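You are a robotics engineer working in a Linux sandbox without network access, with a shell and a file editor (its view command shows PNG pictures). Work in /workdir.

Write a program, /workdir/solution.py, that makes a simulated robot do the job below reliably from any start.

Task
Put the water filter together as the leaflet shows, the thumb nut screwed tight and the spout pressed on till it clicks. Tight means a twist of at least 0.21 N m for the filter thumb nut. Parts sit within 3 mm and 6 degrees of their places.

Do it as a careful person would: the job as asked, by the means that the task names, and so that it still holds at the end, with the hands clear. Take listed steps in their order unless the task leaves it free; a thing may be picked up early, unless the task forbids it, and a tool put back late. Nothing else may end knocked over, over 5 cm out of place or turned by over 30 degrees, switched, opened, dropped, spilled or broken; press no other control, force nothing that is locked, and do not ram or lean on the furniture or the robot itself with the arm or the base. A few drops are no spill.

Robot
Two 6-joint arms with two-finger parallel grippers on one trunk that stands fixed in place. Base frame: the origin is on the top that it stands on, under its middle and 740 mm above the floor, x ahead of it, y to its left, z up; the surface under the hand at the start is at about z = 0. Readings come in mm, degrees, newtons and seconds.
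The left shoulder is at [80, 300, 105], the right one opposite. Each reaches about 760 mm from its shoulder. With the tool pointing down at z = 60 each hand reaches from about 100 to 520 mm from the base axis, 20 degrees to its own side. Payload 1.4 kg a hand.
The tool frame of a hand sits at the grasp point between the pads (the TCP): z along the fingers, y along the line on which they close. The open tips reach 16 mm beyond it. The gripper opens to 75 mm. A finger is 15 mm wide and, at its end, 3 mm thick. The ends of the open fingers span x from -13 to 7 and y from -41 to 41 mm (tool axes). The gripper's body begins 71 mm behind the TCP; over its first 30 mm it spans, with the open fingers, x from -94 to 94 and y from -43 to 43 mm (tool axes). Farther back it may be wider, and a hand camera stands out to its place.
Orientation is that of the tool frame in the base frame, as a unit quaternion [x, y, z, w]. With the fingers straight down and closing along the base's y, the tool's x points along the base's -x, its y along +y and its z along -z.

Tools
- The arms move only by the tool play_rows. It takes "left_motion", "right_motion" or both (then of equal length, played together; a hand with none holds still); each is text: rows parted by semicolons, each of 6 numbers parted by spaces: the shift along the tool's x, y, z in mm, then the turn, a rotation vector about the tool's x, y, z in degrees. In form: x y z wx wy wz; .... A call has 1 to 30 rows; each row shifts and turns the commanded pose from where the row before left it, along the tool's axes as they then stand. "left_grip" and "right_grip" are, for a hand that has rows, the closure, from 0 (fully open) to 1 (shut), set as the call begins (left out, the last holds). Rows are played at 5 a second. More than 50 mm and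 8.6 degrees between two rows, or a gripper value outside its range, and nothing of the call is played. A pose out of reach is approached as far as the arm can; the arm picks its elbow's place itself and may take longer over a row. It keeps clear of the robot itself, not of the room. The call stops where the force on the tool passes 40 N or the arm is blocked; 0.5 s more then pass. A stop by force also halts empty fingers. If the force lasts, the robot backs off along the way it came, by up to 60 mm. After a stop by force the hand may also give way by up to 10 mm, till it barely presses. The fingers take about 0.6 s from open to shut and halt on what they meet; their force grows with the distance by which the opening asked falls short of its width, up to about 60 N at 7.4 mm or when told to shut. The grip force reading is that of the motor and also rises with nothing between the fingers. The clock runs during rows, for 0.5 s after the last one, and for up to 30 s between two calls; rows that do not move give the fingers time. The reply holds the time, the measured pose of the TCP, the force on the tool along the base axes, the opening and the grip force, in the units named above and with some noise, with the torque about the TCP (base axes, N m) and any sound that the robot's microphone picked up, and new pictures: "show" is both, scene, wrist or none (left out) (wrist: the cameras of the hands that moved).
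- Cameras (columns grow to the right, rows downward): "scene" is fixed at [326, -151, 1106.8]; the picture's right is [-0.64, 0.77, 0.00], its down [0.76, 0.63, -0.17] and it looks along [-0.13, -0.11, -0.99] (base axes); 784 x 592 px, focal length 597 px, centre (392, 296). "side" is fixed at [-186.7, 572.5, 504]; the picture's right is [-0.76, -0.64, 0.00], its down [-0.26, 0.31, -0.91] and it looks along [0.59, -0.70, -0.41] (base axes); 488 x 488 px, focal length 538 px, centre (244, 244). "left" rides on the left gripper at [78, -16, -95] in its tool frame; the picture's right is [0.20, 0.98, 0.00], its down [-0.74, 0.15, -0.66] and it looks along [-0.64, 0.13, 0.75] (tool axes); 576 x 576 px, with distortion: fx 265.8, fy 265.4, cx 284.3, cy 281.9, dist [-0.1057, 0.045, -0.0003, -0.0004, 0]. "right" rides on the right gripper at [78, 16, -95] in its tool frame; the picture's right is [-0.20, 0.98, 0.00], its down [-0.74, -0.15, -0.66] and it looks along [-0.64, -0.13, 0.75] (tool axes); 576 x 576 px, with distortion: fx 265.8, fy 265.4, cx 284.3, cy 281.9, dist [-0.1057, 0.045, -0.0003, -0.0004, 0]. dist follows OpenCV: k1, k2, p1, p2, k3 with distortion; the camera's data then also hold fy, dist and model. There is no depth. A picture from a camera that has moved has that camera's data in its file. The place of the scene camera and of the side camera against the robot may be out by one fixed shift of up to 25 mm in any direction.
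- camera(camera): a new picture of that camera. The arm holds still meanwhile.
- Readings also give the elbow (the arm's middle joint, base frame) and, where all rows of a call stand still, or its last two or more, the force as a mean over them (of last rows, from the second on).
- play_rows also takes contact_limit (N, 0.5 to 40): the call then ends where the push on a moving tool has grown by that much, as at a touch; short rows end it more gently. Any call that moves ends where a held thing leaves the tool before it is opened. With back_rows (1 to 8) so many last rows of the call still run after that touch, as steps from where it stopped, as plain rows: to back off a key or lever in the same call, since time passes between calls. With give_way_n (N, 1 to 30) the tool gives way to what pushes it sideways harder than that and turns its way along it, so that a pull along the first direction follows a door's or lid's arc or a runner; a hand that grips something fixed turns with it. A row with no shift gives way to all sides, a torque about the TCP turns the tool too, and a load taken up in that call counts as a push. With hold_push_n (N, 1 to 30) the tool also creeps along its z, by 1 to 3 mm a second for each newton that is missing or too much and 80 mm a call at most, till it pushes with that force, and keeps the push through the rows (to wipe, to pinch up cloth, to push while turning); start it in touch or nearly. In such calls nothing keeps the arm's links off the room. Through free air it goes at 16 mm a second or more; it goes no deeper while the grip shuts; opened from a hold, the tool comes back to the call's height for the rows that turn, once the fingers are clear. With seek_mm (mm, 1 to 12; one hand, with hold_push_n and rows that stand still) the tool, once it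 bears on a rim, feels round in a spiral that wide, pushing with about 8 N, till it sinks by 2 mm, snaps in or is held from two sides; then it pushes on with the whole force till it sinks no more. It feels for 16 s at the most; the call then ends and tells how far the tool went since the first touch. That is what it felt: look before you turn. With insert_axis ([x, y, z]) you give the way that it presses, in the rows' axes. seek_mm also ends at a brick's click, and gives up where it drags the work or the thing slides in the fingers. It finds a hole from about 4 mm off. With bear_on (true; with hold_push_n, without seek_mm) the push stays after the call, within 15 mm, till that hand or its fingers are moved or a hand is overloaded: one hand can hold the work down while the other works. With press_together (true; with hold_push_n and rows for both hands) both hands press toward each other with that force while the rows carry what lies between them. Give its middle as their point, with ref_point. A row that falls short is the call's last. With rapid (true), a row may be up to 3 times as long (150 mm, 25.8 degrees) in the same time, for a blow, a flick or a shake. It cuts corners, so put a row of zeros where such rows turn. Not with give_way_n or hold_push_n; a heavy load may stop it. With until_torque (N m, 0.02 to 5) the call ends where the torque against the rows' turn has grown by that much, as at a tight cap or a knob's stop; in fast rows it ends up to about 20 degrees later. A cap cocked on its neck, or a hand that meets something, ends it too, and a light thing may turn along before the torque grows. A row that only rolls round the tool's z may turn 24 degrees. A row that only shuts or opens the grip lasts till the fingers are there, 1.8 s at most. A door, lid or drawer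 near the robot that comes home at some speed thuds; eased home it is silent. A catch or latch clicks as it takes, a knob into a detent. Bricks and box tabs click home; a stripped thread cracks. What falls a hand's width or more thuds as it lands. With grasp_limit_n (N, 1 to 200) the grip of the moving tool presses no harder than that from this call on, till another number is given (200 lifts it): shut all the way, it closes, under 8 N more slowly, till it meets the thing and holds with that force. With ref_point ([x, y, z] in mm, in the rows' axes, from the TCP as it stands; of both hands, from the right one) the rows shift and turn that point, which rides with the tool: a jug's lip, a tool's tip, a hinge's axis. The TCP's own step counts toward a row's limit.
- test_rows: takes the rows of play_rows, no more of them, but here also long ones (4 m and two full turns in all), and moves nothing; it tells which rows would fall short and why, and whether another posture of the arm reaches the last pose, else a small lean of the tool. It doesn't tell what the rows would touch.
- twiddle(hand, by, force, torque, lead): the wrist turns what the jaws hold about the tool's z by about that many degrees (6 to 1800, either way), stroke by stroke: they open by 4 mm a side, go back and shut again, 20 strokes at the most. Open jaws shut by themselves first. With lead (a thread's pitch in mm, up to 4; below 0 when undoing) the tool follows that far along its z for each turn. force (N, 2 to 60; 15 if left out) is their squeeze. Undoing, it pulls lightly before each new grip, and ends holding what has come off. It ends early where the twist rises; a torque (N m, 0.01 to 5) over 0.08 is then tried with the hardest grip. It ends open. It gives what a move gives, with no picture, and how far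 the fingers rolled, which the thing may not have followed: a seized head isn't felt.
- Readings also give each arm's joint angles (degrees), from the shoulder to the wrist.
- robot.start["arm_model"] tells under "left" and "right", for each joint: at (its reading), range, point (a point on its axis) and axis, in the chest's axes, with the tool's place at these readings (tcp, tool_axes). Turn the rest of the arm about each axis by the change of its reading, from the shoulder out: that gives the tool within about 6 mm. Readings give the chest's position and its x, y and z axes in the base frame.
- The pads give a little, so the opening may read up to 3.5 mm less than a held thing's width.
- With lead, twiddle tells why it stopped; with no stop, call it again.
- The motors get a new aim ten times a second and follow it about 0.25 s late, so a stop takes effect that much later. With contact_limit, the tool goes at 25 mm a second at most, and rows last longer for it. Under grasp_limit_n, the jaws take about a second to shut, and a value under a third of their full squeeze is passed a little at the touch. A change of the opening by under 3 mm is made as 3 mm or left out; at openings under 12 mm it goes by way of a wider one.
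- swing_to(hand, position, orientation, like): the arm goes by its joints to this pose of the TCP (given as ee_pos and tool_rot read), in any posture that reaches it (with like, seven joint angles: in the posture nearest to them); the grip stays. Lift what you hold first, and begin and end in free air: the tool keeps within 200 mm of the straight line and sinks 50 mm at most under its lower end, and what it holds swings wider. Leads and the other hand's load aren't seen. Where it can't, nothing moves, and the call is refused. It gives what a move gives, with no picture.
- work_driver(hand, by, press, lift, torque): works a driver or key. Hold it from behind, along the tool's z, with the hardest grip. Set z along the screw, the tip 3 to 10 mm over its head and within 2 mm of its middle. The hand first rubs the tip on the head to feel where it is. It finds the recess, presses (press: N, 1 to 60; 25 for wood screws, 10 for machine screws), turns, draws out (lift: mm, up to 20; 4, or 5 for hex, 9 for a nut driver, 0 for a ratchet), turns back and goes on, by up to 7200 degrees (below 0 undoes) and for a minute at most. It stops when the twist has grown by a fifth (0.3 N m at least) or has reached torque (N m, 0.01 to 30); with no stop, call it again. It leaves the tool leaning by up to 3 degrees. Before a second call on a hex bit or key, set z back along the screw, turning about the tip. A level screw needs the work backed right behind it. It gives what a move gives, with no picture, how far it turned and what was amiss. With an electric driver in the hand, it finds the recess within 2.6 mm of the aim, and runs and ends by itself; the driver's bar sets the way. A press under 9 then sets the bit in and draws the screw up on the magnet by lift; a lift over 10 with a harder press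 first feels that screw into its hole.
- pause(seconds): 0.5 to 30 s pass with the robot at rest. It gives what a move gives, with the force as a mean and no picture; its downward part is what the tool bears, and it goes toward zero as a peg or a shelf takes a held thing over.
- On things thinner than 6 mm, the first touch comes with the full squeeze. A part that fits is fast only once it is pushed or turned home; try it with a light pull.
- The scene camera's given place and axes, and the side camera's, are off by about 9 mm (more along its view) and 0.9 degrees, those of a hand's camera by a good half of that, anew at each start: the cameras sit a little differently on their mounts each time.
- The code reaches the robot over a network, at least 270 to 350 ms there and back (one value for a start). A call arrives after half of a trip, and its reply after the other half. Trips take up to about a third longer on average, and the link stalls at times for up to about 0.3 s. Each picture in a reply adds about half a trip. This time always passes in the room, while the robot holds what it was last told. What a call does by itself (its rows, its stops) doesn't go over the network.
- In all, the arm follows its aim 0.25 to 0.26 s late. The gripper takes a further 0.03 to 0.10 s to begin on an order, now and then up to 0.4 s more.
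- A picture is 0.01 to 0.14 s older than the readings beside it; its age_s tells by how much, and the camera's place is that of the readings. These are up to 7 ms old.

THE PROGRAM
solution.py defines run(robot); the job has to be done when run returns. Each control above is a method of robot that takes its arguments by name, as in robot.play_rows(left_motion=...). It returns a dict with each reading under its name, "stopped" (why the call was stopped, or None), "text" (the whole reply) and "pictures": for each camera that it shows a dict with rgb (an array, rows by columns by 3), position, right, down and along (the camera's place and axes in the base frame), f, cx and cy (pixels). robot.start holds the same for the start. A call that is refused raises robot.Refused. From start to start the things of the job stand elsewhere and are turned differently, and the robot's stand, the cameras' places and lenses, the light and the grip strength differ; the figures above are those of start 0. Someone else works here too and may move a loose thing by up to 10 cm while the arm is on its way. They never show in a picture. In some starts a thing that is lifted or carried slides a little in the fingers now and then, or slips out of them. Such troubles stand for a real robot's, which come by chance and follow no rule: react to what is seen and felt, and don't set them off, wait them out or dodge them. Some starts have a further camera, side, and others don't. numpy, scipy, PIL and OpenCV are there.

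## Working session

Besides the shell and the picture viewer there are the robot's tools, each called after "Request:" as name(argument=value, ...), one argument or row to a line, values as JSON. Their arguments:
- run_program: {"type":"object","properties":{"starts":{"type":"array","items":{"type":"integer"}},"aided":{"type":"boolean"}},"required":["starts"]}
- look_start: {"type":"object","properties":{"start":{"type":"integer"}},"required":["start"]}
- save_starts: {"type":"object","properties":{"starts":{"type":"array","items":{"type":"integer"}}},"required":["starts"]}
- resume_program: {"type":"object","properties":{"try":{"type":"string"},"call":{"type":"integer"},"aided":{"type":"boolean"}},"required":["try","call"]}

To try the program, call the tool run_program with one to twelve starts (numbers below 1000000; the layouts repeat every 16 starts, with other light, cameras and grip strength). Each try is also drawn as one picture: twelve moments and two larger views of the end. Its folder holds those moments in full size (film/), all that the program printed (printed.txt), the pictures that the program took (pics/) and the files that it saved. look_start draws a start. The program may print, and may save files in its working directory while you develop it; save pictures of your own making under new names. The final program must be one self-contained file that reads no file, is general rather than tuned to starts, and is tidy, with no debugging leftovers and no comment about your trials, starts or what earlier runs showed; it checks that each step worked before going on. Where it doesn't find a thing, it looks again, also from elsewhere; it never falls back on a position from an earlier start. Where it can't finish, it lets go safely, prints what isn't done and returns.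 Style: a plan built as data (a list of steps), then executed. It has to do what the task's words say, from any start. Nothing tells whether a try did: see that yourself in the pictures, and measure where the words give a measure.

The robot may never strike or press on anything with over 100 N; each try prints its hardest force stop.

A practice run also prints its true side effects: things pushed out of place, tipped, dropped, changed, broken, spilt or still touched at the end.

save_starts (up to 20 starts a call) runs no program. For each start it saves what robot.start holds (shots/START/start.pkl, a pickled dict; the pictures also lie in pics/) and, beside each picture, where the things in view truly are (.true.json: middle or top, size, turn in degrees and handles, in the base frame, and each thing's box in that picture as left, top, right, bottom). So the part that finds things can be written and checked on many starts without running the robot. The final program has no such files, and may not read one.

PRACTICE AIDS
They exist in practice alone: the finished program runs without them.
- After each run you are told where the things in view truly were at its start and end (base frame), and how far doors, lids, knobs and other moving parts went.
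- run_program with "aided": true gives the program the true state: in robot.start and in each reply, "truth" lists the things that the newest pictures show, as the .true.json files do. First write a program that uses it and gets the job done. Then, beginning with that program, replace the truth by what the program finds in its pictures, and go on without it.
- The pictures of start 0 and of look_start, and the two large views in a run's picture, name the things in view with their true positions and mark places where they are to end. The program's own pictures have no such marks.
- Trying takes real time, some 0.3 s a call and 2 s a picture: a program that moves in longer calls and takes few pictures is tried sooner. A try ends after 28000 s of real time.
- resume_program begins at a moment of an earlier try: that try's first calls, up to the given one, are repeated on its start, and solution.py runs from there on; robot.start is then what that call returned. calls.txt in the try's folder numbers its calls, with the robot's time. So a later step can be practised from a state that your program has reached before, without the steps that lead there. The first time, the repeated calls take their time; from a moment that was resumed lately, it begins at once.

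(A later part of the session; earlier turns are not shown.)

Request:
run_program(
  starts=[38,42,20,27,106,111,119,44,45,46,47,50],
)

```text
start 38: the program ran to its end; ended at 1009 s after 387 calls; force stops 0; side effects: none; picture: runs/033_start38/film.png
truly, at the start (base frame, mm): filter base middle [347.0, -240.0, 82.0], turned -119.0 degrees; seal ring middle [197.0, 116.0, 15.0], turned -74.0 degrees; strainer disc middle [260.0, -472.0, 17.0], turned -90.0 degrees; carbon cartridge middle [380.0, -540.0, 21.0], turned -90.0 degrees; strainer disc middle [260.0, -540.0, 17.0], turned -90.0 degrees; resin cartridge middle [380.0, -608.0, 21.0], turned -90.0 degrees; strainer disc middle [260.0, -608.0, 17.0], turned -90.0 degrees; mineral cartridge middle [380.0, -472.0, 21.0], turned -90.0 degrees; filter sleeve middle [351.0, 161.0, 64.0], turned -74.0 degrees; filter lid middle [285.0, 84.0, 14.0], turned -74.0 degrees; filter thumb nut middle [228.0, 10.0, 16.0], turned -74.0 degrees; filter spout middle [362.0, 44.0, 66.0], turned -164.0 degrees; cartridge tray middle [330.0, -540.0, 9.0], turned -90.0 degrees; small washing tub middle [315.0, -780.0, 45.0], turned -90.0 degrees; small yellow t-shirt middle [326.0, -788.0, 36.0], its own corners (two of the hem, then the upper outer ends) [[301.0, -836.0, 5.0], [309.0, -768.0, 5.0], [294.0, -704.0, 5.0], [367.0, -833.0, 5.0]], the middle of its top edge [344.0, -728.0, 40.0], 19% lying open; housing tray middle [285.0, 84.0, 10.0], turned -74.0 degrees
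truly, at the end (base frame, mm): filter base middle [347.0, -240.0, 82.0], turned -119.0 degrees; seal ring middle [357.0, -222.0, 24.0], turned -125.0 degrees; strainer disc middle [357.0, -222.0, 26.0], turned -29.0 degrees; carbon cartridge middle [357.0, -222.0, 44.0], turned -40.0 degrees; strainer disc middle [356.0, -222.0, 62.0], turned -25.0 degrees; resin cartridge middle [356.0, -222.0, 81.0], turned -32.0 degrees; strainer disc middle [356.0, -222.0, 99.0], turned -14.0 degrees; mineral cartridge middle [357.0, -222.0, 118.0], turned -47.0 degrees; filter sleeve middle [357.0, -222.0, 84.0], turned -120.0 degrees; filter lid middle [357.0, -223.0, 144.0], turned -140.0 degrees; filter thumb nut middle [357.0, -222.0, 162.0], turned 179.0 degrees; filter spout middle [313.0, -301.0, 86.0], turned -119.0 degrees; cartridge tray middle [331.0, -539.0, 9.0], turned -91.0 degrees; housing tray middle [285.0, 84.0, 10.0], turned -74.0 degrees; small washing tub middle [315.0, -780.0, 45.0], turned -90.0 degrees; small yellow t-shirt middle [326.0, -788.0, 36.0], its own corners (two of the hem, then the upper outer ends) [[301.0, -836.0, 5.0], [309.0, -768.0, 5.0], [294.0, -704.0, 5.0], [367.0, -833.0, 5.0]], the middle of its top edge [344.0, -728.0, 40.0], 19% lying open
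DONE t 1009

start 42: the program ran to its end; ended at 1019 s after 387 calls; force stops 0; side effects: none; picture: runs/033_start42/film.png
truly, at the start (base frame, mm): filter base middle [277.0, -211.0, 82.0], turned -43.0 degrees; seal ring middle [195.0, 160.0, 15.0], turned -93.0 degrees; strainer disc middle [210.0, -422.0, 17.0], turned -90.0 degrees; carbon cartridge middle [330.0, -490.0, 21.0], turned -90.0 degrees; strainer disc middle [210.0, -490.0, 17.0], turned -90.0 degrees; resin cartridge middle [330.0, -558.0, 21.0], turned -90.0 degrees; strainer disc middle [210.0, -558.0, 17.0], turned -90.0 degrees; mineral cartridge middle [330.0, -422.0, 21.0], turned -90.0 degrees; filter sleeve middle [355.0, 152.0, 64.0], turned -93.0 degrees; filter lid middle [267.0, 101.0, 14.0], turned -93.0 degrees; filter thumb nut middle [190.0, 50.0, 16.0], turned -93.0 degrees; filter spout middle [327.0, 38.0, 66.0], turned 177.0 degrees; cartridge tray middle [280.0, -490.0, 9.0], turned -90.0 degrees; housing tray middle [267.0, 101.0, 10.0], turned -93.0 degrees; small washing tub middle [265.0, -730.0, 45.0], turned -90.0 degrees; small yellow t-shirt middle [276.0, -738.0, 36.0], its own corners (two of the hem, then the upper outer ends) [[251.0, -786.0, 5.0], [259.0, -718.0, 5.0], [244.0, -654.0, 5.0], [317.0, -783.0, 5.0]], the middle of its top edge [294.0, -678.0, 40.0], 19% lying open
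truly, at the end (base frame, mm): filter base middle [277.0, -210.0, 82.0], turned -43.0 degrees; seal ring middle [262.0, -196.0, 24.0], turned -149.0 degrees; strainer disc middle [262.0, -196.0, 26.0], turned -1.0 degrees; carbon cartridge middle [262.0, -196.0, 44.0], turned -27.0 degrees; strainer disc middle [262.0, -197.0, 62.0], turned -11.0 degrees; resin cartridge middle [262.0, -196.0, 81.0], turned -19.0 degrees; strainer disc middle [262.0, -196.0, 99.0], turned -8.0 degrees; mineral cartridge middle [262.0, -196.0, 118.0], turned -42.0 degrees; filter sleeve middle [261.0, -196.0, 84.0], turned -134.0 degrees; filter lid middle [261.0, -196.0, 144.0], turned -136.0 degrees; filter thumb nut middle [262.0, -197.0, 162.0], turned 146.0 degrees; filter spout middle [327.0, -258.0, 86.0], turned -43.0 degrees; cartridge tray middle [280.0, -490.0, 9.0], turned -90.0 degrees; small washing tub middle [265.0, -730.0, 45.0], turned -90.0 degrees; small yellow t-shirt middle [276.0, -738.0, 36.0], its own corners (two of the hem, then the upper outer ends) [[251.0, -786.0, 5.0], [259.0, -718.0, 5.0], [244.0, -654.0, 5.0], [317.0, -783.0, 5.0]], the middle of its top edge [294.0, -678.0, 40.0], 19% lying open; housing tray middle [267.0, 101.0, 10.0], turned -93.0 degrees
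DONE t 1018

start 20: the program ran to its end; ended at 1053 s after 399 calls; force stops 0; side effects: none; picture: runs/033_start20/film.png
truly, at the start (base frame, mm): filter base middle [285.0, -258.0, 82.0], turned -4.0 degrees; seal ring middle [138.0, 109.0, 15.0], turned -73.0 degrees; strainer disc middle [210.0, -472.0, 17.0], turned -90.0 degrees; carbon cartridge middle [330.0, -540.0, 21.0], turned -90.0 degrees; strainer disc middle [210.0, -540.0, 17.0], turned -90.0 degrees; resin cartridge middle [330.0, -608.0, 21.0], turned -90.0 degrees; strainer disc middle [210.0, -608.0, 17.0], turned -90.0 degrees; mineral cartridge middle [330.0, -472.0, 21.0], turned -90.0 degrees; filter sleeve middle [291.0, 156.0, 64.0], turned -73.0 degrees; filter lid middle [225.0, 79.0, 14.0], turned -73.0 degrees; filter thumb nut middle [170.0, 4.0, 16.0], turned -73.0 degrees; filter spout middle [303.0, 40.0, 66.0], turned -163.0 degrees; filter leaflet middle [535.0, -339.0, 133.0], turned -88.0 degrees; housing tray middle [225.0, 79.0, 10.0], turned -73.0 degrees; cartridge tray middle [280.0, -540.0, 9.0], turned -90.0 degrees
truly, at the end (base frame, mm): filter base middle [285.0, -257.0, 82.0], turned -5.0 degrees; seal ring middle [265.0, -255.0, 24.0], turned -127.0 degrees; strainer disc middle [264.0, -255.0, 26.0], turned -34.0 degrees; carbon cartridge middle [264.0, -256.0, 44.0], turned -35.0 degrees; strainer disc middle [264.0, -256.0, 62.0], turned -33.0 degrees; resin cartridge middle [265.0, -255.0, 81.0], turned -29.0 degrees; strainer disc middle [264.0, -256.0, 99.0], turned -26.0 degrees; mineral cartridge middle [265.0, -256.0, 118.0], turned -45.0 degrees; filter sleeve middle [264.0, -256.0, 84.0], turned -125.0 degrees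; filter lid middle [264.0, -256.0, 144.0], turned -131.0 degrees; filter thumb nut middle [265.0, -256.0, 162.0], turned 173.0 degrees; filter spout middle [354.0, -263.0, 86.0], turned -4.0 degrees; cartridge tray middle [281.0, -538.0, 9.0], turned -91.0 degrees; small washing tub middle [265.0, -780.0, 45.0], turned -90.0 degrees; small yellow t-shirt middle [276.0, -788.0, 36.0], its own corners (two of the hem, then the upper outer ends) [[251.0, -836.0, 5.0], [259.0, -768.0, 5.0], [244.0, -704.0, 5.0], [317.0, -833.0, 5.0]], the middle of its top edge [294.0, -728.0, 40.0], 19% lying open; housing tray middle [225.0, 79.0, 10.0], turned -73.0 degrees
DONE t 1053

start 27: the program ran to its end; ended at 1021 s after 389 calls; force stops 0; side effects: none; picture: runs/033_start27/film.png
truly, at the start (base frame, mm): filter base middle [382.0, -215.0, 82.0], turned 82.0 degrees; seal ring middle [217.0, 241.0, 15.0], turned -101.0 degrees; strainer disc middle [260.0, -372.0, 17.0], turned -90.0 degrees; carbon cartridge middle [380.0, -440.0, 21.0], turned -90.0 degrees; strainer disc middle [260.0, -440.0, 17.0], turned -90.0 degrees; resin cartridge middle [380.0, -508.0, 21.0], turned -90.0 degrees; strainer disc middle [260.0, -508.0, 17.0], turned -90.0 degrees; mineral cartridge middle [380.0, -372.0, 21.0], turned -90.0 degrees; filter sleeve middle [374.0, 211.0, 64.0], turned -101.0 degrees; filter lid middle [280.0, 173.0, 14.0], turned -101.0 degrees; filter thumb nut middle [196.0, 133.0, 16.0], turned -101.0 degrees; filter spout middle [330.0, 102.0, 66.0], turned 169.0 degrees; housing tray middle [280.0, 173.0, 10.0], turned -101.0 degrees; cartridge tray middle [330.0, -440.0, 9.0], turned -90.0 degrees; filter leaflet middle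 [597.0, -111.0, 133.0], turned -90.0 degrees; small washing tub middle [315.0, -680.0, 45.0], turned -90.0 degrees
truly, at the end (base frame, mm): filter base middle [382.0, -215.0, 82.0], turned 82.0 degrees; seal ring middle [379.0, -235.0, 24.0], turned -173.0 degrees; strainer disc middle [379.0, -235.0, 26.0], turned -51.0 degrees; carbon cartridge middle [379.0, -236.0, 44.0], turned -59.0 degrees; strainer disc middle [379.0, -235.0, 62.0], turned -44.0 degrees; resin cartridge middle [379.0, -235.0, 81.0], turned -45.0 degrees; strainer disc middle [379.0, -235.0, 99.0], turned -33.0 degrees; mineral cartridge middle [379.0, -234.0, 118.0], turned -67.0 degrees; filter sleeve middle [379.0, -234.0, 84.0], turned -139.0 degrees; filter lid middle [379.0, -235.0, 144.0], turned -159.0 degrees; filter thumb nut middle [379.0, -235.0, 162.0], turned 140.0 degrees; filter spout middle [392.0, -147.0, 86.0], turned 81.0 degrees; cartridge tray middle [330.0, -439.0, 9.0], turned -90.0 degrees; housing tray middle [280.0, 175.0, 10.0], turned -101.0 degrees; small washing tub middle [315.0, -680.0, 45.0], turned -90.0 degrees; small yellow t-shirt middle [326.0, -688.0, 36.0], its own corners (two of the hem, then the upper outer ends) [[301.0, -736.0, 5.0], [309.0, -668.0, 5.0], [294.0, -604.0, 5.0], [367.0, -733.0, 5.0]], the middle of its top edge [344.0, -628.0, 40.0], 19% lying open
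DONE t 1021

start 106: the program ran to its end; ended at 1027 s after 385 calls; force stops 0; side effects: none; picture: runs/033_start106/film.png
truly, at the start (base frame, mm): filter base middle [277.0, -211.0, 82.0], turned -43.0 degrees; seal ring middle [195.0, 160.0, 15.0], turned -93.0 degrees; strainer disc middle [210.0, -422.0, 17.0], turned -90.0 degrees; carbon cartridge middle [330.0, -490.0, 21.0], turned -90.0 degrees; strainer disc middle [210.0, -490.0, 17.0], turned -90.0 degrees; resin cartridge middle [330.0, -558.0, 21.0], turned -90.0 degrees; strainer disc middle [210.0, -558.0, 17.0], turned -90.0 degrees; mineral cartridge middle [330.0, -422.0, 21.0], turned -90.0 degrees; filter sleeve middle [355.0, 152.0, 64.0], turned -93.0 degrees; filter lid middle [267.0, 101.0, 14.0], turned -93.0 degrees; filter thumb nut middle [190.0, 50.0, 16.0], turned -93.0 degrees; filter spout middle [327.0, 38.0, 66.0], turned 177.0 degrees; cartridge tray middle [280.0, -490.0, 9.0], turned -90.0 degrees; housing tray middle [267.0, 101.0, 10.0], turned -93.0 degrees; small washing tub middle [265.0, -730.0, 45.0], turned -90.0 degrees; small yellow t-shirt middle [276.0, -738.0, 36.0], its own corners (two of the hem, then the upper outer ends) [[251.0, -786.0, 5.0], [259.0, -718.0, 5.0], [244.0, -654.0, 5.0], [317.0, -783.0, 5.0]], the middle of its top edge [294.0, -678.0, 40.0], 19% lying open
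truly, at the end (base frame, mm): filter base middle [277.0, -210.0, 82.0], turned -43.0 degrees; seal ring middle [262.0, -196.0, 24.0], turned -149.0 degrees; strainer disc middle [262.0, -197.0, 26.0], turned 0.0 degrees; carbon cartridge middle [261.0, -197.0, 44.0], turned -26.0 degrees; strainer disc middle [261.0, -196.0, 62.0], turned -14.0 degrees; resin cartridge middle [262.0, -196.0, 81.0], turned -15.0 degrees; strainer disc middle [261.0, -197.0, 99.0], turned 1.0 degrees; mineral cartridge middle [261.0, -197.0, 118.0], turned -52.0 degrees; filter sleeve middle [261.0, -197.0, 84.0], turned -133.0 degrees; filter lid middle [261.0, -197.0, 144.0], turned -135.0 degrees; filter thumb nut middle [262.0, -197.0, 162.0], turned 158.0 degrees; filter spout middle [328.0, -258.0, 86.0], turned -42.0 degrees; cartridge tray middle [280.0, -490.0, 9.0], turned -90.0 degrees; small washing tub middle [265.0, -730.0, 45.0], turned -90.0 degrees; small yellow t-shirt middle [276.0, -738.0, 36.0], its own corners (two of the hem, then the upper outer ends) [[251.0, -786.0, 5.0], [259.0, -718.0, 5.0], [244.0, -654.0, 5.0], [317.0, -783.0, 5.0]], the middle of its top edge [294.0, -678.0, 40.0], 19% lying open; housing tray middle [267.0, 101.0, 10.0], turned -93.0 degrees
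DONE t 1026

start 111: the program ran to its end; ended at 1218 s after 470 calls; force stops 0; side effects: none; picture: runs/033_start111/film.png
truly, at the start (base frame, mm): filter base middle [356.0, 71.0, 82.0], turned 15.0 degrees; seal ring middle [191.0, 411.0, 15.0], turned -90.0 degrees; strainer disc middle [260.0, -172.0, 17.0], turned -90.0 degrees; carbon cartridge middle [380.0, -240.0, 21.0], turned -90.0 degrees; strainer disc middle [260.0, -240.0, 17.0], turned -90.0 degrees; resin cartridge middle [380.0, -308.0, 21.0], turned -90.0 degrees; strainer disc middle [260.0, -308.0, 17.0], turned -90.0 degrees; mineral cartridge middle [380.0, -172.0, 21.0], turned -90.0 degrees; filter sleeve middle [351.0, 411.0, 64.0], turned -90.0 degrees; filter lid middle [267.0, 356.0, 14.0], turned -90.0 degrees; filter thumb nut middle [192.0, 301.0, 16.0], turned -90.0 degrees; filter spout middle [329.0, 296.0, 66.0], turned -180.0 degrees; cartridge tray middle [330.0, -240.0, 9.0], turned -90.0 degrees; housing tray middle [267.0, 356.0, 10.0], turned -90.0 degrees; small yellow t-shirt middle [326.0, -488.0, 36.0], its own corners (two of the hem, then the upper outer ends) [[301.0, -536.0, 5.0], [309.0, -468.0, 5.0], [294.0, -404.0, 5.0], [367.0, -533.0, 5.0]], the middle of its top edge [344.0, -428.0, 40.0], 19% lying open; small washing tub middle [315.0, -480.0, 45.0], turned -90.0 degrees
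truly, at the end (base frame, mm): filter base middle [356.0, 71.0, 82.0], turned 15.0 degrees; seal ring middle [337.0, 66.0, 24.0], turned -129.0 degrees; strainer disc middle [336.0, 66.0, 26.0], turned -57.0 degrees; carbon cartridge middle [337.0, 67.0, 44.0], turned -51.0 degrees; strainer disc middle [337.0, 66.0, 62.0], turned -61.0 degrees; resin cartridge middle [336.0, 66.0, 81.0], turned -37.0 degrees; strainer disc middle [337.0, 66.0, 99.0], turned -24.0 degrees; mineral cartridge middle [337.0, 67.0, 118.0], turned -76.0 degrees; filter sleeve middle [336.0, 66.0, 84.0], turned -149.0 degrees; filter lid middle [336.0, 66.0, 144.0], turned 164.0 degrees; filter thumb nut middle [337.0, 66.0, 162.0], turned 133.0 degrees; filter spout middle [423.0, 89.0, 86.0], turned 15.0 degrees; housing tray middle [267.0, 356.0, 10.0], turned -90.0 degrees; small yellow t-shirt middle [326.0, -488.0, 36.0], its own corners (two of the hem, then the upper outer ends) [[301.0, -536.0, 5.0], [309.0, -468.0, 5.0], [294.0, -404.0, 5.0], [367.0, -533.0, 5.0]], the middle of its top edge [344.0, -428.0, 40.0], 19% lying open; small washing tub middle [315.0, -480.0, 45.0], turned -90.0 degrees; cartridge tray middle [330.0, -240.0, 9.0], turned -90.0 degrees
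  ! 342 play_rows ["row 1 (row 1: the arm can't take that pose from this posture; short by 0.0 mm and 5.0 degrees)"]
screw the thumb nut tight: the nut is not between the fingers
  ! 346 play_rows ['row 2 (row 2: joint 4 at its end (1 is at the shoulder); short by 10.0 mm and 1.0 degrees)']
screw the thumb nut tight: the left arm was stopped (row 2 (row 2: joint 4 at its end (1 is at the shoulder); short by 10.0 mm and 1.0 degrees))
DONE t 1218

start 119: the program ran to its end; ended at 1103 s after 411 calls; force stops 0; side effects: none; picture: runs/033_start119/film.png
truly, at the start (base frame, mm): filter base middle [266.0, 103.0, 82.0], turned 78.0 degrees; seal ring middle [243.0, 445.0, 15.0], turned -96.0 degrees; strainer disc middle [260.0, -172.0, 17.0], turned -90.0 degrees; carbon cartridge middle [380.0, -240.0, 21.0], turned -90.0 degrees; strainer disc middle [260.0, -240.0, 17.0], turned -90.0 degrees; resin cartridge middle [380.0, -308.0, 21.0], turned -90.0 degrees; strainer disc middle [260.0, -308.0, 17.0], turned -90.0 degrees; mineral cartridge middle [380.0, -172.0, 21.0], turned -90.0 degrees; filter sleeve middle [402.0, 427.0, 64.0], turned -96.0 degrees; filter lid middle [311.0, 382.0, 14.0], turned -96.0 degrees; filter thumb nut middle [230.0, 335.0, 16.0], turned -96.0 degrees; filter spout middle [366.0, 315.0, 66.0], turned 174.0 degrees; cartridge tray middle [330.0, -240.0, 9.0], turned -90.0 degrees; housing tray middle [311.0, 382.0, 10.0], turned -96.0 degrees; small yellow t-shirt middle [326.0, -488.0, 36.0], its own corners (two of the hem, then the upper outer ends) [[301.0, -536.0, 5.0], [309.0, -468.0, 5.0], [294.0, -404.0, 5.0], [367.0, -533.0, 5.0]], the middle of its top edge [344.0, -428.0, 40.0], 19%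 lying open; small washing tub middle [315.0, -480.0, 45.0], turned -90.0 degrees
truly, at the end (base frame, mm): filter base middle [266.0, 103.0, 82.0], turned 78.0 degrees; seal ring middle [262.0, 83.0, 24.0], turned 153.0 degrees; strainer disc middle [262.0, 84.0, 26.0], turned -64.0 degrees; carbon cartridge middle [262.0, 83.0, 44.0], turned -34.0 degrees; strainer disc middle [262.0, 83.0, 62.0], turned -68.0 degrees; resin cartridge middle [262.0, 84.0, 81.0], turned -38.0 degrees; strainer disc middle [262.0, 84.0, 99.0], turned -4.0 degrees; mineral cartridge middle [262.0, 84.0, 118.0], turned -49.0 degrees; filter sleeve middle [262.0, 83.0, 84.0], turned -172.0 degrees; filter lid middle [262.0, 83.0, 144.0], turned 178.0 degrees; filter thumb nut middle [262.0, 84.0, 162.0], turned 118.0 degrees; filter spout middle [281.0, 171.0, 86.0], turned 78.0 degrees; housing tray middle [311.0, 382.0, 10.0], turned -96.0 degrees; small yellow t-shirt middle [326.0, -488.0, 36.0], its own corners (two of the hem, then the upper outer ends) [[301.0, -536.0, 5.0], [309.0, -468.0, 5.0], [294.0, -404.0, 5.0], [367.0, -533.0, 5.0]], the middle of its top edge [344.0, -428.0, 40.0], 19% lying open; small washing tub middle [315.0, -480.0, 45.0], turned -90.0 degrees; cartridge tray middle [330.0, -240.0, 9.0], turned -90.0 degrees
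fit the first strainer disc: the disc is not where it was
fit the resin cartridge: the resin cartridge is not where it was
DONE t 1102

start 44: the program ran to its end; ended at 933 s after 360 calls; force stops 0; side effects: none; picture: runs/033_start44/film.png
truly, at the start (base frame, mm): filter base middle [321.0, -191.0, 82.0], turned 136.0 degrees; seal ring middle [191.0, 172.0, 15.0], turned -103.0 degrees; strainer disc middle [210.0, -422.0, 17.0], turned -90.0 degrees; carbon cartridge middle [330.0, -490.0, 21.0], turned -90.0 degrees; strainer disc middle [210.0, -490.0, 17.0], turned -90.0 degrees; resin cartridge middle [330.0, -558.0, 21.0], turned -90.0 degrees; strainer disc middle [210.0, -558.0, 17.0], turned -90.0 degrees; mineral cartridge middle [330.0, -422.0, 21.0], turned -90.0 degrees; filter sleeve middle [347.0, 135.0, 64.0], turned -103.0 degrees; filter lid middle [251.0, 101.0, 14.0], turned -103.0 degrees; filter thumb nut middle [166.0, 65.0, 16.0], turned -103.0 degrees; filter spout middle [298.0, 28.0, 66.0], turned 167.0 degrees; small washing tub middle [259.0, -734.0, 45.0], turned -89.0 degrees; small yellow t-shirt middle [271.0, -741.0, 35.0], its own corners (two of the hem, then the upper outer ends) [[246.0, -791.0, 5.0], [253.0, -721.0, 5.0], [238.0, -655.0, 5.0], [312.0, -786.0, 5.0]], the middle of its top edge [289.0, -680.0, 37.0], 20% lying open; cartridge tray middle [280.0, -490.0, 9.0], turned -90.0 degrees; housing tray middle [251.0, 101.0, 10.0], turned -103.0 degrees
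truly, at the end (base frame, mm): filter base middle [321.0, -191.0, 82.0], turned 135.0 degrees; seal ring middle [335.0, -206.0, 24.0], turned -164.0 degrees; strainer disc middle [335.0, -205.0, 26.0], turned -9.0 degrees; carbon cartridge middle [335.0, -205.0, 44.0], turned -36.0 degrees; strainer disc middle [335.0, -204.0, 62.0], turned -20.0 degrees; resin cartridge middle [335.0, -205.0, 81.0], turned -25.0 degrees; strainer disc middle [335.0, -205.0, 99.0], turned -13.0 degrees; mineral cartridge middle [335.0, -205.0, 118.0], turned -47.0 degrees; filter sleeve middle [336.0, -205.0, 84.0], turned -143.0 degrees; filter lid middle [335.0, -205.0, 144.0], turned -154.0 degrees; filter thumb nut middle [335.0, -205.0, 162.0], turned 137.0 degrees; filter spout middle [272.0, -142.0, 86.0], turned 134.0 degrees; cartridge tray middle [280.0, -489.0, 9.0], turned -90.0 degrees; small washing tub middle [259.0, -734.0, 45.0], turned -89.0 degrees; small yellow t-shirt middle [271.0, -741.0, 35.0], its own corners (two of the hem, then the upper outer ends) [[246.0, -791.0, 5.0], [253.0, -721.0, 5.0], [238.0, -655.0, 5.0], [312.0, -786.0, 5.0]], the middle of its top edge [289.0, -680.0, 37.0], 20% lying open; housing tray middle [251.0, 101.0, 10.0], turned -103.0 degrees
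DONE t 932

start 45: the program ran to its end; ended at 1097 s after 415 calls; force stops 0; side effects: none; picture: runs/033_start45/film.png
truly, at the start (base frame, mm): filter base middle [321.0, -220.0, 82.0], turned -171.0 degrees; seal ring middle [217.0, 210.0, 15.0], turned -98.0 degrees; strainer disc middle [260.0, -372.0, 17.0], turned -90.0 degrees; carbon cartridge middle [380.0, -440.0, 21.0], turned -90.0 degrees; strainer disc middle [260.0, -440.0, 17.0], turned -90.0 degrees; resin cartridge middle [380.0, -508.0, 21.0], turned -90.0 degrees; strainer disc middle [260.0, -508.0, 17.0], turned -90.0 degrees; mineral cartridge middle [380.0, -372.0, 21.0], turned -90.0 degrees; filter sleeve middle [375.0, 188.0, 64.0], turned -98.0 degrees; filter lid middle [283.0, 145.0, 14.0], turned -98.0 degrees; filter thumb nut middle [201.0, 101.0, 16.0], turned -98.0 degrees; filter spout middle [337.0, 77.0, 66.0], turned 172.0 degrees; cartridge tray middle [330.0, -440.0, 9.0], turned -90.0 degrees; housing tray middle [283.0, 145.0, 10.0], turned -98.0 degrees; filter leaflet middle [588.0, -161.0, 133.0], turned -92.0 degrees; small washing tub middle [315.0, -680.0, 45.0], turned -90.0 degrees
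truly, at the end (base frame, mm): filter base middle [322.0, -219.0, 82.0], turned -171.0 degrees; seal ring middle [342.0, -217.0, 24.0], turned -153.0 degrees; strainer disc middle [341.0, -216.0, 26.0], turned -45.0 degrees; carbon cartridge middle [341.0, -216.0, 44.0], turned -47.0 degrees; strainer disc middle [341.0, -216.0, 62.0], turned -36.0 degrees; resin cartridge middle [341.0, -217.0, 81.0], turned -37.0 degrees; strainer disc middle [341.0, -216.0, 99.0], turned -26.0 degrees; mineral cartridge middle [341.0, -217.0, 118.0], turned -56.0 degrees; filter sleeve middle [342.0, -216.0, 84.0], turned -142.0 degrees; filter lid middle [341.0, -216.0, 144.0], turned -151.0 degrees; filter thumb nut middle [341.0, -216.0, 162.0], turned 141.0 degrees; filter spout middle [253.0, -231.0, 86.0], turned -170.0 degrees; cartridge tray middle [330.0, -440.0, 9.0], turned -90.0 degrees; housing tray middle [283.0, 145.0, 10.0], turned -98.0 degrees; small washing tub middle [315.0, -680.0, 45.0], turned -90.0 degrees; small yellow t-shirt middle [326.0, -688.0, 36.0], its own corners (two of the hem, then the upper outer ends) [[301.0, -736.0, 5.0], [309.0, -668.0, 5.0], [294.0, -604.0, 5.0], [367.0, -733.0, 5.0]], the middle of its top edge [344.0, -628.0, 40.0], 19% lying open
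fit the sleeve: the sleeve is not where it was
fit the sleeve: the sleeve is not where it was
DONE t 1097

start 46: the program ran to its end; ended at 1100 s after 408 calls; force stops 0; side effects: none; picture: runs/033_start46/film.png
truly, at the start (base frame, mm): filter base middle [286.0, -193.0, 82.0], turned -2.0 degrees; seal ring middle [154.0, 161.0, 15.0], turned -95.0 degrees; strainer disc middle [210.0, -422.0, 17.0], turned -90.0 degrees; carbon cartridge middle [330.0, -490.0, 21.0], turned -90.0 degrees; strainer disc middle [210.0, -490.0, 17.0], turned -90.0 degrees; resin cartridge middle [330.0, -558.0, 21.0], turned -90.0 degrees; strainer disc middle [210.0, -558.0, 17.0], turned -90.0 degrees; mineral cartridge middle [330.0, -422.0, 21.0], turned -90.0 degrees; filter sleeve middle [313.0, 148.0, 64.0], turned -95.0 degrees; filter lid middle [224.0, 100.0, 14.0], turned -95.0 degrees; filter thumb nut middle [144.0, 52.0, 16.0], turned -95.0 degrees; filter spout middle [281.0, 35.0, 66.0], turned 175.0 degrees; cartridge tray middle [280.0, -490.0, 9.0], turned -90.0 degrees; small washing tub middle [265.0, -730.0, 45.0], turned -90.0 degrees; small yellow t-shirt middle [276.0, -738.0, 36.0], its own corners (two of the hem, then the upper outer ends) [[251.0, -786.0, 5.0], [259.0, -718.0, 5.0], [244.0, -654.0, 5.0], [317.0, -783.0, 5.0]], the middle of its top edge [294.0, -678.0, 40.0], 19% lying open; housing tray middle [224.0, 100.0, 10.0], turned -95.0 degrees
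truly, at the end (base frame, mm): filter base middle [285.0, -193.0, 82.0], turned -2.0 degrees; seal ring middle [265.0, -192.0, 24.0], turned -146.0 degrees; strainer disc middle [265.0, -192.0, 26.0], turned -5.0 degrees; carbon cartridge middle [265.0, -192.0, 44.0], turned -26.0 degrees; strainer disc middle [264.0, -193.0, 62.0], turned -13.0 degrees; resin cartridge middle [265.0, -193.0, 81.0], turned -18.0 degrees; strainer disc middle [264.0, -192.0, 99.0], turned -2.0 degrees; mineral cartridge middle [264.0, -193.0, 118.0], turned -23.0 degrees; filter sleeve middle [265.0, -192.0, 84.0], turned -132.0 degrees; filter lid middle [265.0, -193.0, 144.0], turned -138.0 degrees; filter thumb nut middle [265.0, -193.0, 162.0], turned 157.0 degrees; filter spout middle [354.0, -196.0, 86.0], turned -2.0 degrees; cartridge tray middle [280.0, -490.0, 9.0], turned -90.0 degrees; small washing tub middle [265.0, -730.0, 45.0], turned -90.0 degrees; small yellow t-shirt middle [276.0, -738.0, 36.0], its own corners (two of the hem, then the upper outer ends) [[251.0, -786.0, 5.0], [259.0, -718.0, 5.0], [244.0, -654.0, 5.0], [317.0, -783.0, 5.0]], the middle of its top edge [294.0, -678.0, 40.0], 19% lying open; housing tray middle [224.0, 100.0, 10.0], turned -95.0 degrees
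fit the seal ring: the fingers did not get the ring
fit the mineral cartridge: the mineral cartridge is not where it was
DONE t 1100

start 47: the program ran to its end; ended at 1184 s after 464 calls; force stops 1, the hardest at 40 N; side effects: none; picture: runs/033_start47/film.png
truly, at the start (base frame, mm): filter base middle [356.0, 71.0, 82.0], turned 15.0 degrees; seal ring middle [191.0, 411.0, 15.0], turned -90.0 degrees; strainer disc middle [260.0, -172.0, 17.0], turned -90.0 degrees; carbon cartridge middle [380.0, -240.0, 21.0], turned -90.0 degrees; strainer disc middle [260.0, -240.0, 17.0], turned -90.0 degrees; resin cartridge middle [380.0, -308.0, 21.0], turned -90.0 degrees; strainer disc middle [260.0, -308.0, 17.0], turned -90.0 degrees; mineral cartridge middle [380.0, -172.0, 21.0], turned -90.0 degrees; filter sleeve middle [351.0, 411.0, 64.0], turned -90.0 degrees; filter lid middle [267.0, 356.0, 14.0], turned -90.0 degrees; filter thumb nut middle [192.0, 301.0, 16.0], turned -90.0 degrees; filter spout middle [329.0, 296.0, 66.0], turned -180.0 degrees; cartridge tray middle [330.0, -240.0, 9.0], turned -90.0 degrees; housing tray middle [267.0, 356.0, 10.0], turned -90.0 degrees; small yellow t-shirt middle [326.0, -488.0, 36.0], its own corners (two of the hem, then the upper outer ends) [[301.0, -536.0, 5.0], [309.0, -468.0, 5.0], [294.0, -404.0, 5.0], [367.0, -533.0, 5.0]], the middle of its top edge [344.0, -428.0, 40.0], 19% lying open; small washing tub middle [315.0, -480.0, 45.0], turned -90.0 degrees
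truly, at the end (base frame, mm): filter base middle [356.0, 71.0, 82.0], turned 15.0 degrees; seal ring middle [336.0, 66.0, 24.0], turned -126.0 degrees; carbon cartridge middle [337.0, 66.0, 44.0], turned -48.0 degrees; strainer disc middle [337.0, 66.0, 62.0], turned -59.0 degrees; resin cartridge middle [337.0, 66.0, 81.0], turned -35.0 degrees; strainer disc middle [337.0, 65.0, 99.0], turned -21.0 degrees; mineral cartridge middle [337.0, 65.0, 118.0], turned -80.0 degrees; filter sleeve middle [336.0, 65.0, 84.0], turned -152.0 degrees; filter lid middle [337.0, 66.0, 144.0], turned -119.0 degrees; filter thumb nut middle [337.0, 66.0, 162.0], turned 121.0 degrees; filter spout middle [423.0, 89.0, 86.0], turned 15.0 degrees; housing tray middle [267.0, 356.0, 10.0], turned -90.0 degrees; small yellow t-shirt middle [326.0, -488.0, 36.0], its own corners (two of the hem, then the upper outer ends) [[301.0, -536.0, 5.0], [309.0, -468.0, 5.0], [294.0, -404.0, 5.0], [367.0, -533.0, 5.0]], the middle of its top edge [344.0, -428.0, 40.0], 19% lying open; small washing tub middle [315.0, -480.0, 45.0], turned -90.0 degrees; cartridge tray middle [330.0, -240.0, 9.0], turned -90.0 degrees
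fit the lid: the fingers did not get the lid
  ! 373 play_rows ['stopped in row 4 (left hand): the force on the tool passed its limit at 40 N (the readings are from after the stop); the commanded pose is now the mea']
screw the thumb nut tight: the left arm was stopped (stopped in row 4 (left hand): the force on the tool passed its limit at 40 N (the readings are from after the stop); the commanded pose is now the measured one)
DONE t 1184

start 50: the program ran to its end; ended at 1078 s after 410 calls; force stops 0; side effects: none; picture: runs/033_start50/film.png
truly, at the start (base frame, mm): filter base middle [298.0, -250.0, 82.0], turned -25.0 degrees; seal ring middle [212.0, 147.0, 15.0], turned -89.0 degrees; strainer disc middle [260.0, -422.0, 17.0], turned -90.0 degrees; carbon cartridge middle [380.0, -490.0, 21.0], turned -90.0 degrees; strainer disc middle [260.0, -490.0, 17.0], turned -90.0 degrees; resin cartridge middle [380.0, -558.0, 21.0], turned -90.0 degrees; strainer disc middle [260.0, -558.0, 17.0], turned -90.0 degrees; mineral cartridge middle [380.0, -422.0, 21.0], turned -90.0 degrees; filter sleeve middle [372.0, 149.0, 64.0], turned -89.0 degrees; filter lid middle [288.0, 93.0, 14.0], turned -89.0 degrees; filter thumb nut middle [214.0, 38.0, 16.0], turned -89.0 degrees; filter spout middle [351.0, 34.0, 66.0], turned -179.0 degrees; small washing tub middle [310.0, -737.0, 45.0], turned -87.0 degrees; small yellow t-shirt middle [322.0, -743.0, 35.0], its own corners (two of the hem, then the upper outer ends) [[299.0, -794.0, 5.0], [304.0, -724.0, 5.0], [287.0, -658.0, 5.0], [364.0, -787.0, 5.0]], the middle of its top edge [339.0, -682.0, 37.0], 20% lying open; cartridge tray middle [330.0, -490.0, 9.0], turned -90.0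 degrees; housing tray middle [288.0, 93.0, 10.0], turned -89.0 degrees
truly, at the end (base frame, mm): filter base middle [298.0, -250.0, 82.0], turned -25.0 degrees; seal ring middle [279.0, -241.0, 24.0], turned -141.0 degrees; strainer disc middle [280.0, -242.0, 26.0], turned -42.0 degrees; carbon cartridge middle [280.0, -242.0, 44.0], turned -42.0 degrees; strainer disc middle [279.0, -241.0, 62.0], turned -26.0 degrees; resin cartridge middle [279.0, -242.0, 81.0], turned -31.0 degrees; strainer disc middle [279.0, -242.0, 99.0], turned -24.0 degrees; mineral cartridge middle [279.0, -241.0, 118.0], turned -54.0 degrees; filter sleeve middle [280.0, -242.0, 84.0], turned -133.0 degrees; filter lid middle [280.0, -242.0, 144.0], turned -143.0 degrees; filter thumb nut middle [280.0, -242.0, 162.0], turned 176.0 degrees; filter spout middle [361.0, -280.0, 86.0], turned -25.0 degrees; cartridge tray middle [330.0, -490.0, 9.0], turned -90.0 degrees; small washing tub middle [310.0, -737.0, 45.0], turned -87.0 degrees; small yellow t-shirt middle [322.0, -743.0, 35.0], its own corners (two of the hem, then the upper outer ends) [[299.0, -794.0, 5.0], [304.0, -724.0, 5.0], [287.0, -658.0, 5.0], [364.0, -787.0, 5.0]], the middle of its top edge [339.0, -682.0, 37.0], 20% lying open; housing tray middle [288.0, 93.0, 10.0], turned -89.0 degrees
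DONE t 1078
```

```bash
cd /workdir && ls && wc -l src/*.py && ls runs | tail -30
```

```text
D.pkl
D3_0.5.pkl
D3_1.0.pkl
D3_1.5.pkl
D3_1.6.pkl
D3_2.2.pkl
b3.py
bund.py
bund2.py
cams.pkl
crop.py
dbg.py
dev.py
dims.py
disc_cases.pkl
e1.py
e2.py
ed.py
errm.py
exp1.py
exp2.py
exp3.py
f1.py
fing.pkl
fing.py
fing2.pkl
fing2.py
fingm.py
j2.py
j3.py
j4.py
j5.py
j6.py
j7.py
jt.py
k1.py
k2.py
kin.py
log.txt
mk.sh
mock.py
mock2.py
mont.py
off.py
old
pics
poses.pkl
r1.py
replay.py
runs
shots
solution.py
src
start0
sub.py
t1.py
t10.py
t11.py
t12.py
t13.py
t14.py
t15.py
t16.py
t17.py
t18.py
t19.py
t2.py
t20.py
t21.py
t22.pkl
t22.py
t23.py
t24.py
t25.py
t26.py
t27.py
t28.py
t29.py
t3.py
t30.py
t30a.pkl
t30b.pkl
t31.py
t32.py
t33.py
t34.py
t35.py
t36.py
t4.py
t5.py
t6.py
t7.py
t8.py
t9.py
v
x1.py
x10.py
x2.py
x3.py
x4.py
x5.py
x6.py
x7.py
x8.py
x9.py
xf.py
xs.py
zoom.py
   151 src/a_geom.py
    63 src/b_belief.py
   111 src/c_view.py
   198 src/d_shapes.py
   228 src/e_sight.py
   224 src/f_arm.py
   303 src/g_cell.py
   619 src/h_job.py
    48 src/i_plan.py
  1945 total
029_start15
029_start2
029_start4
029_start6
029_start9
030_start16
030_start19
031_start32
031_start33
031_start35
031_start36
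031_start37
031_start38
031_start39
031_start40
031_start41
031_start42
031_start43
033_start106
033_start111
033_start119
033_start20
033_start27
033_start38
033_start42
033_start44
033_start45
033_start46
033_start47
033_start50
```

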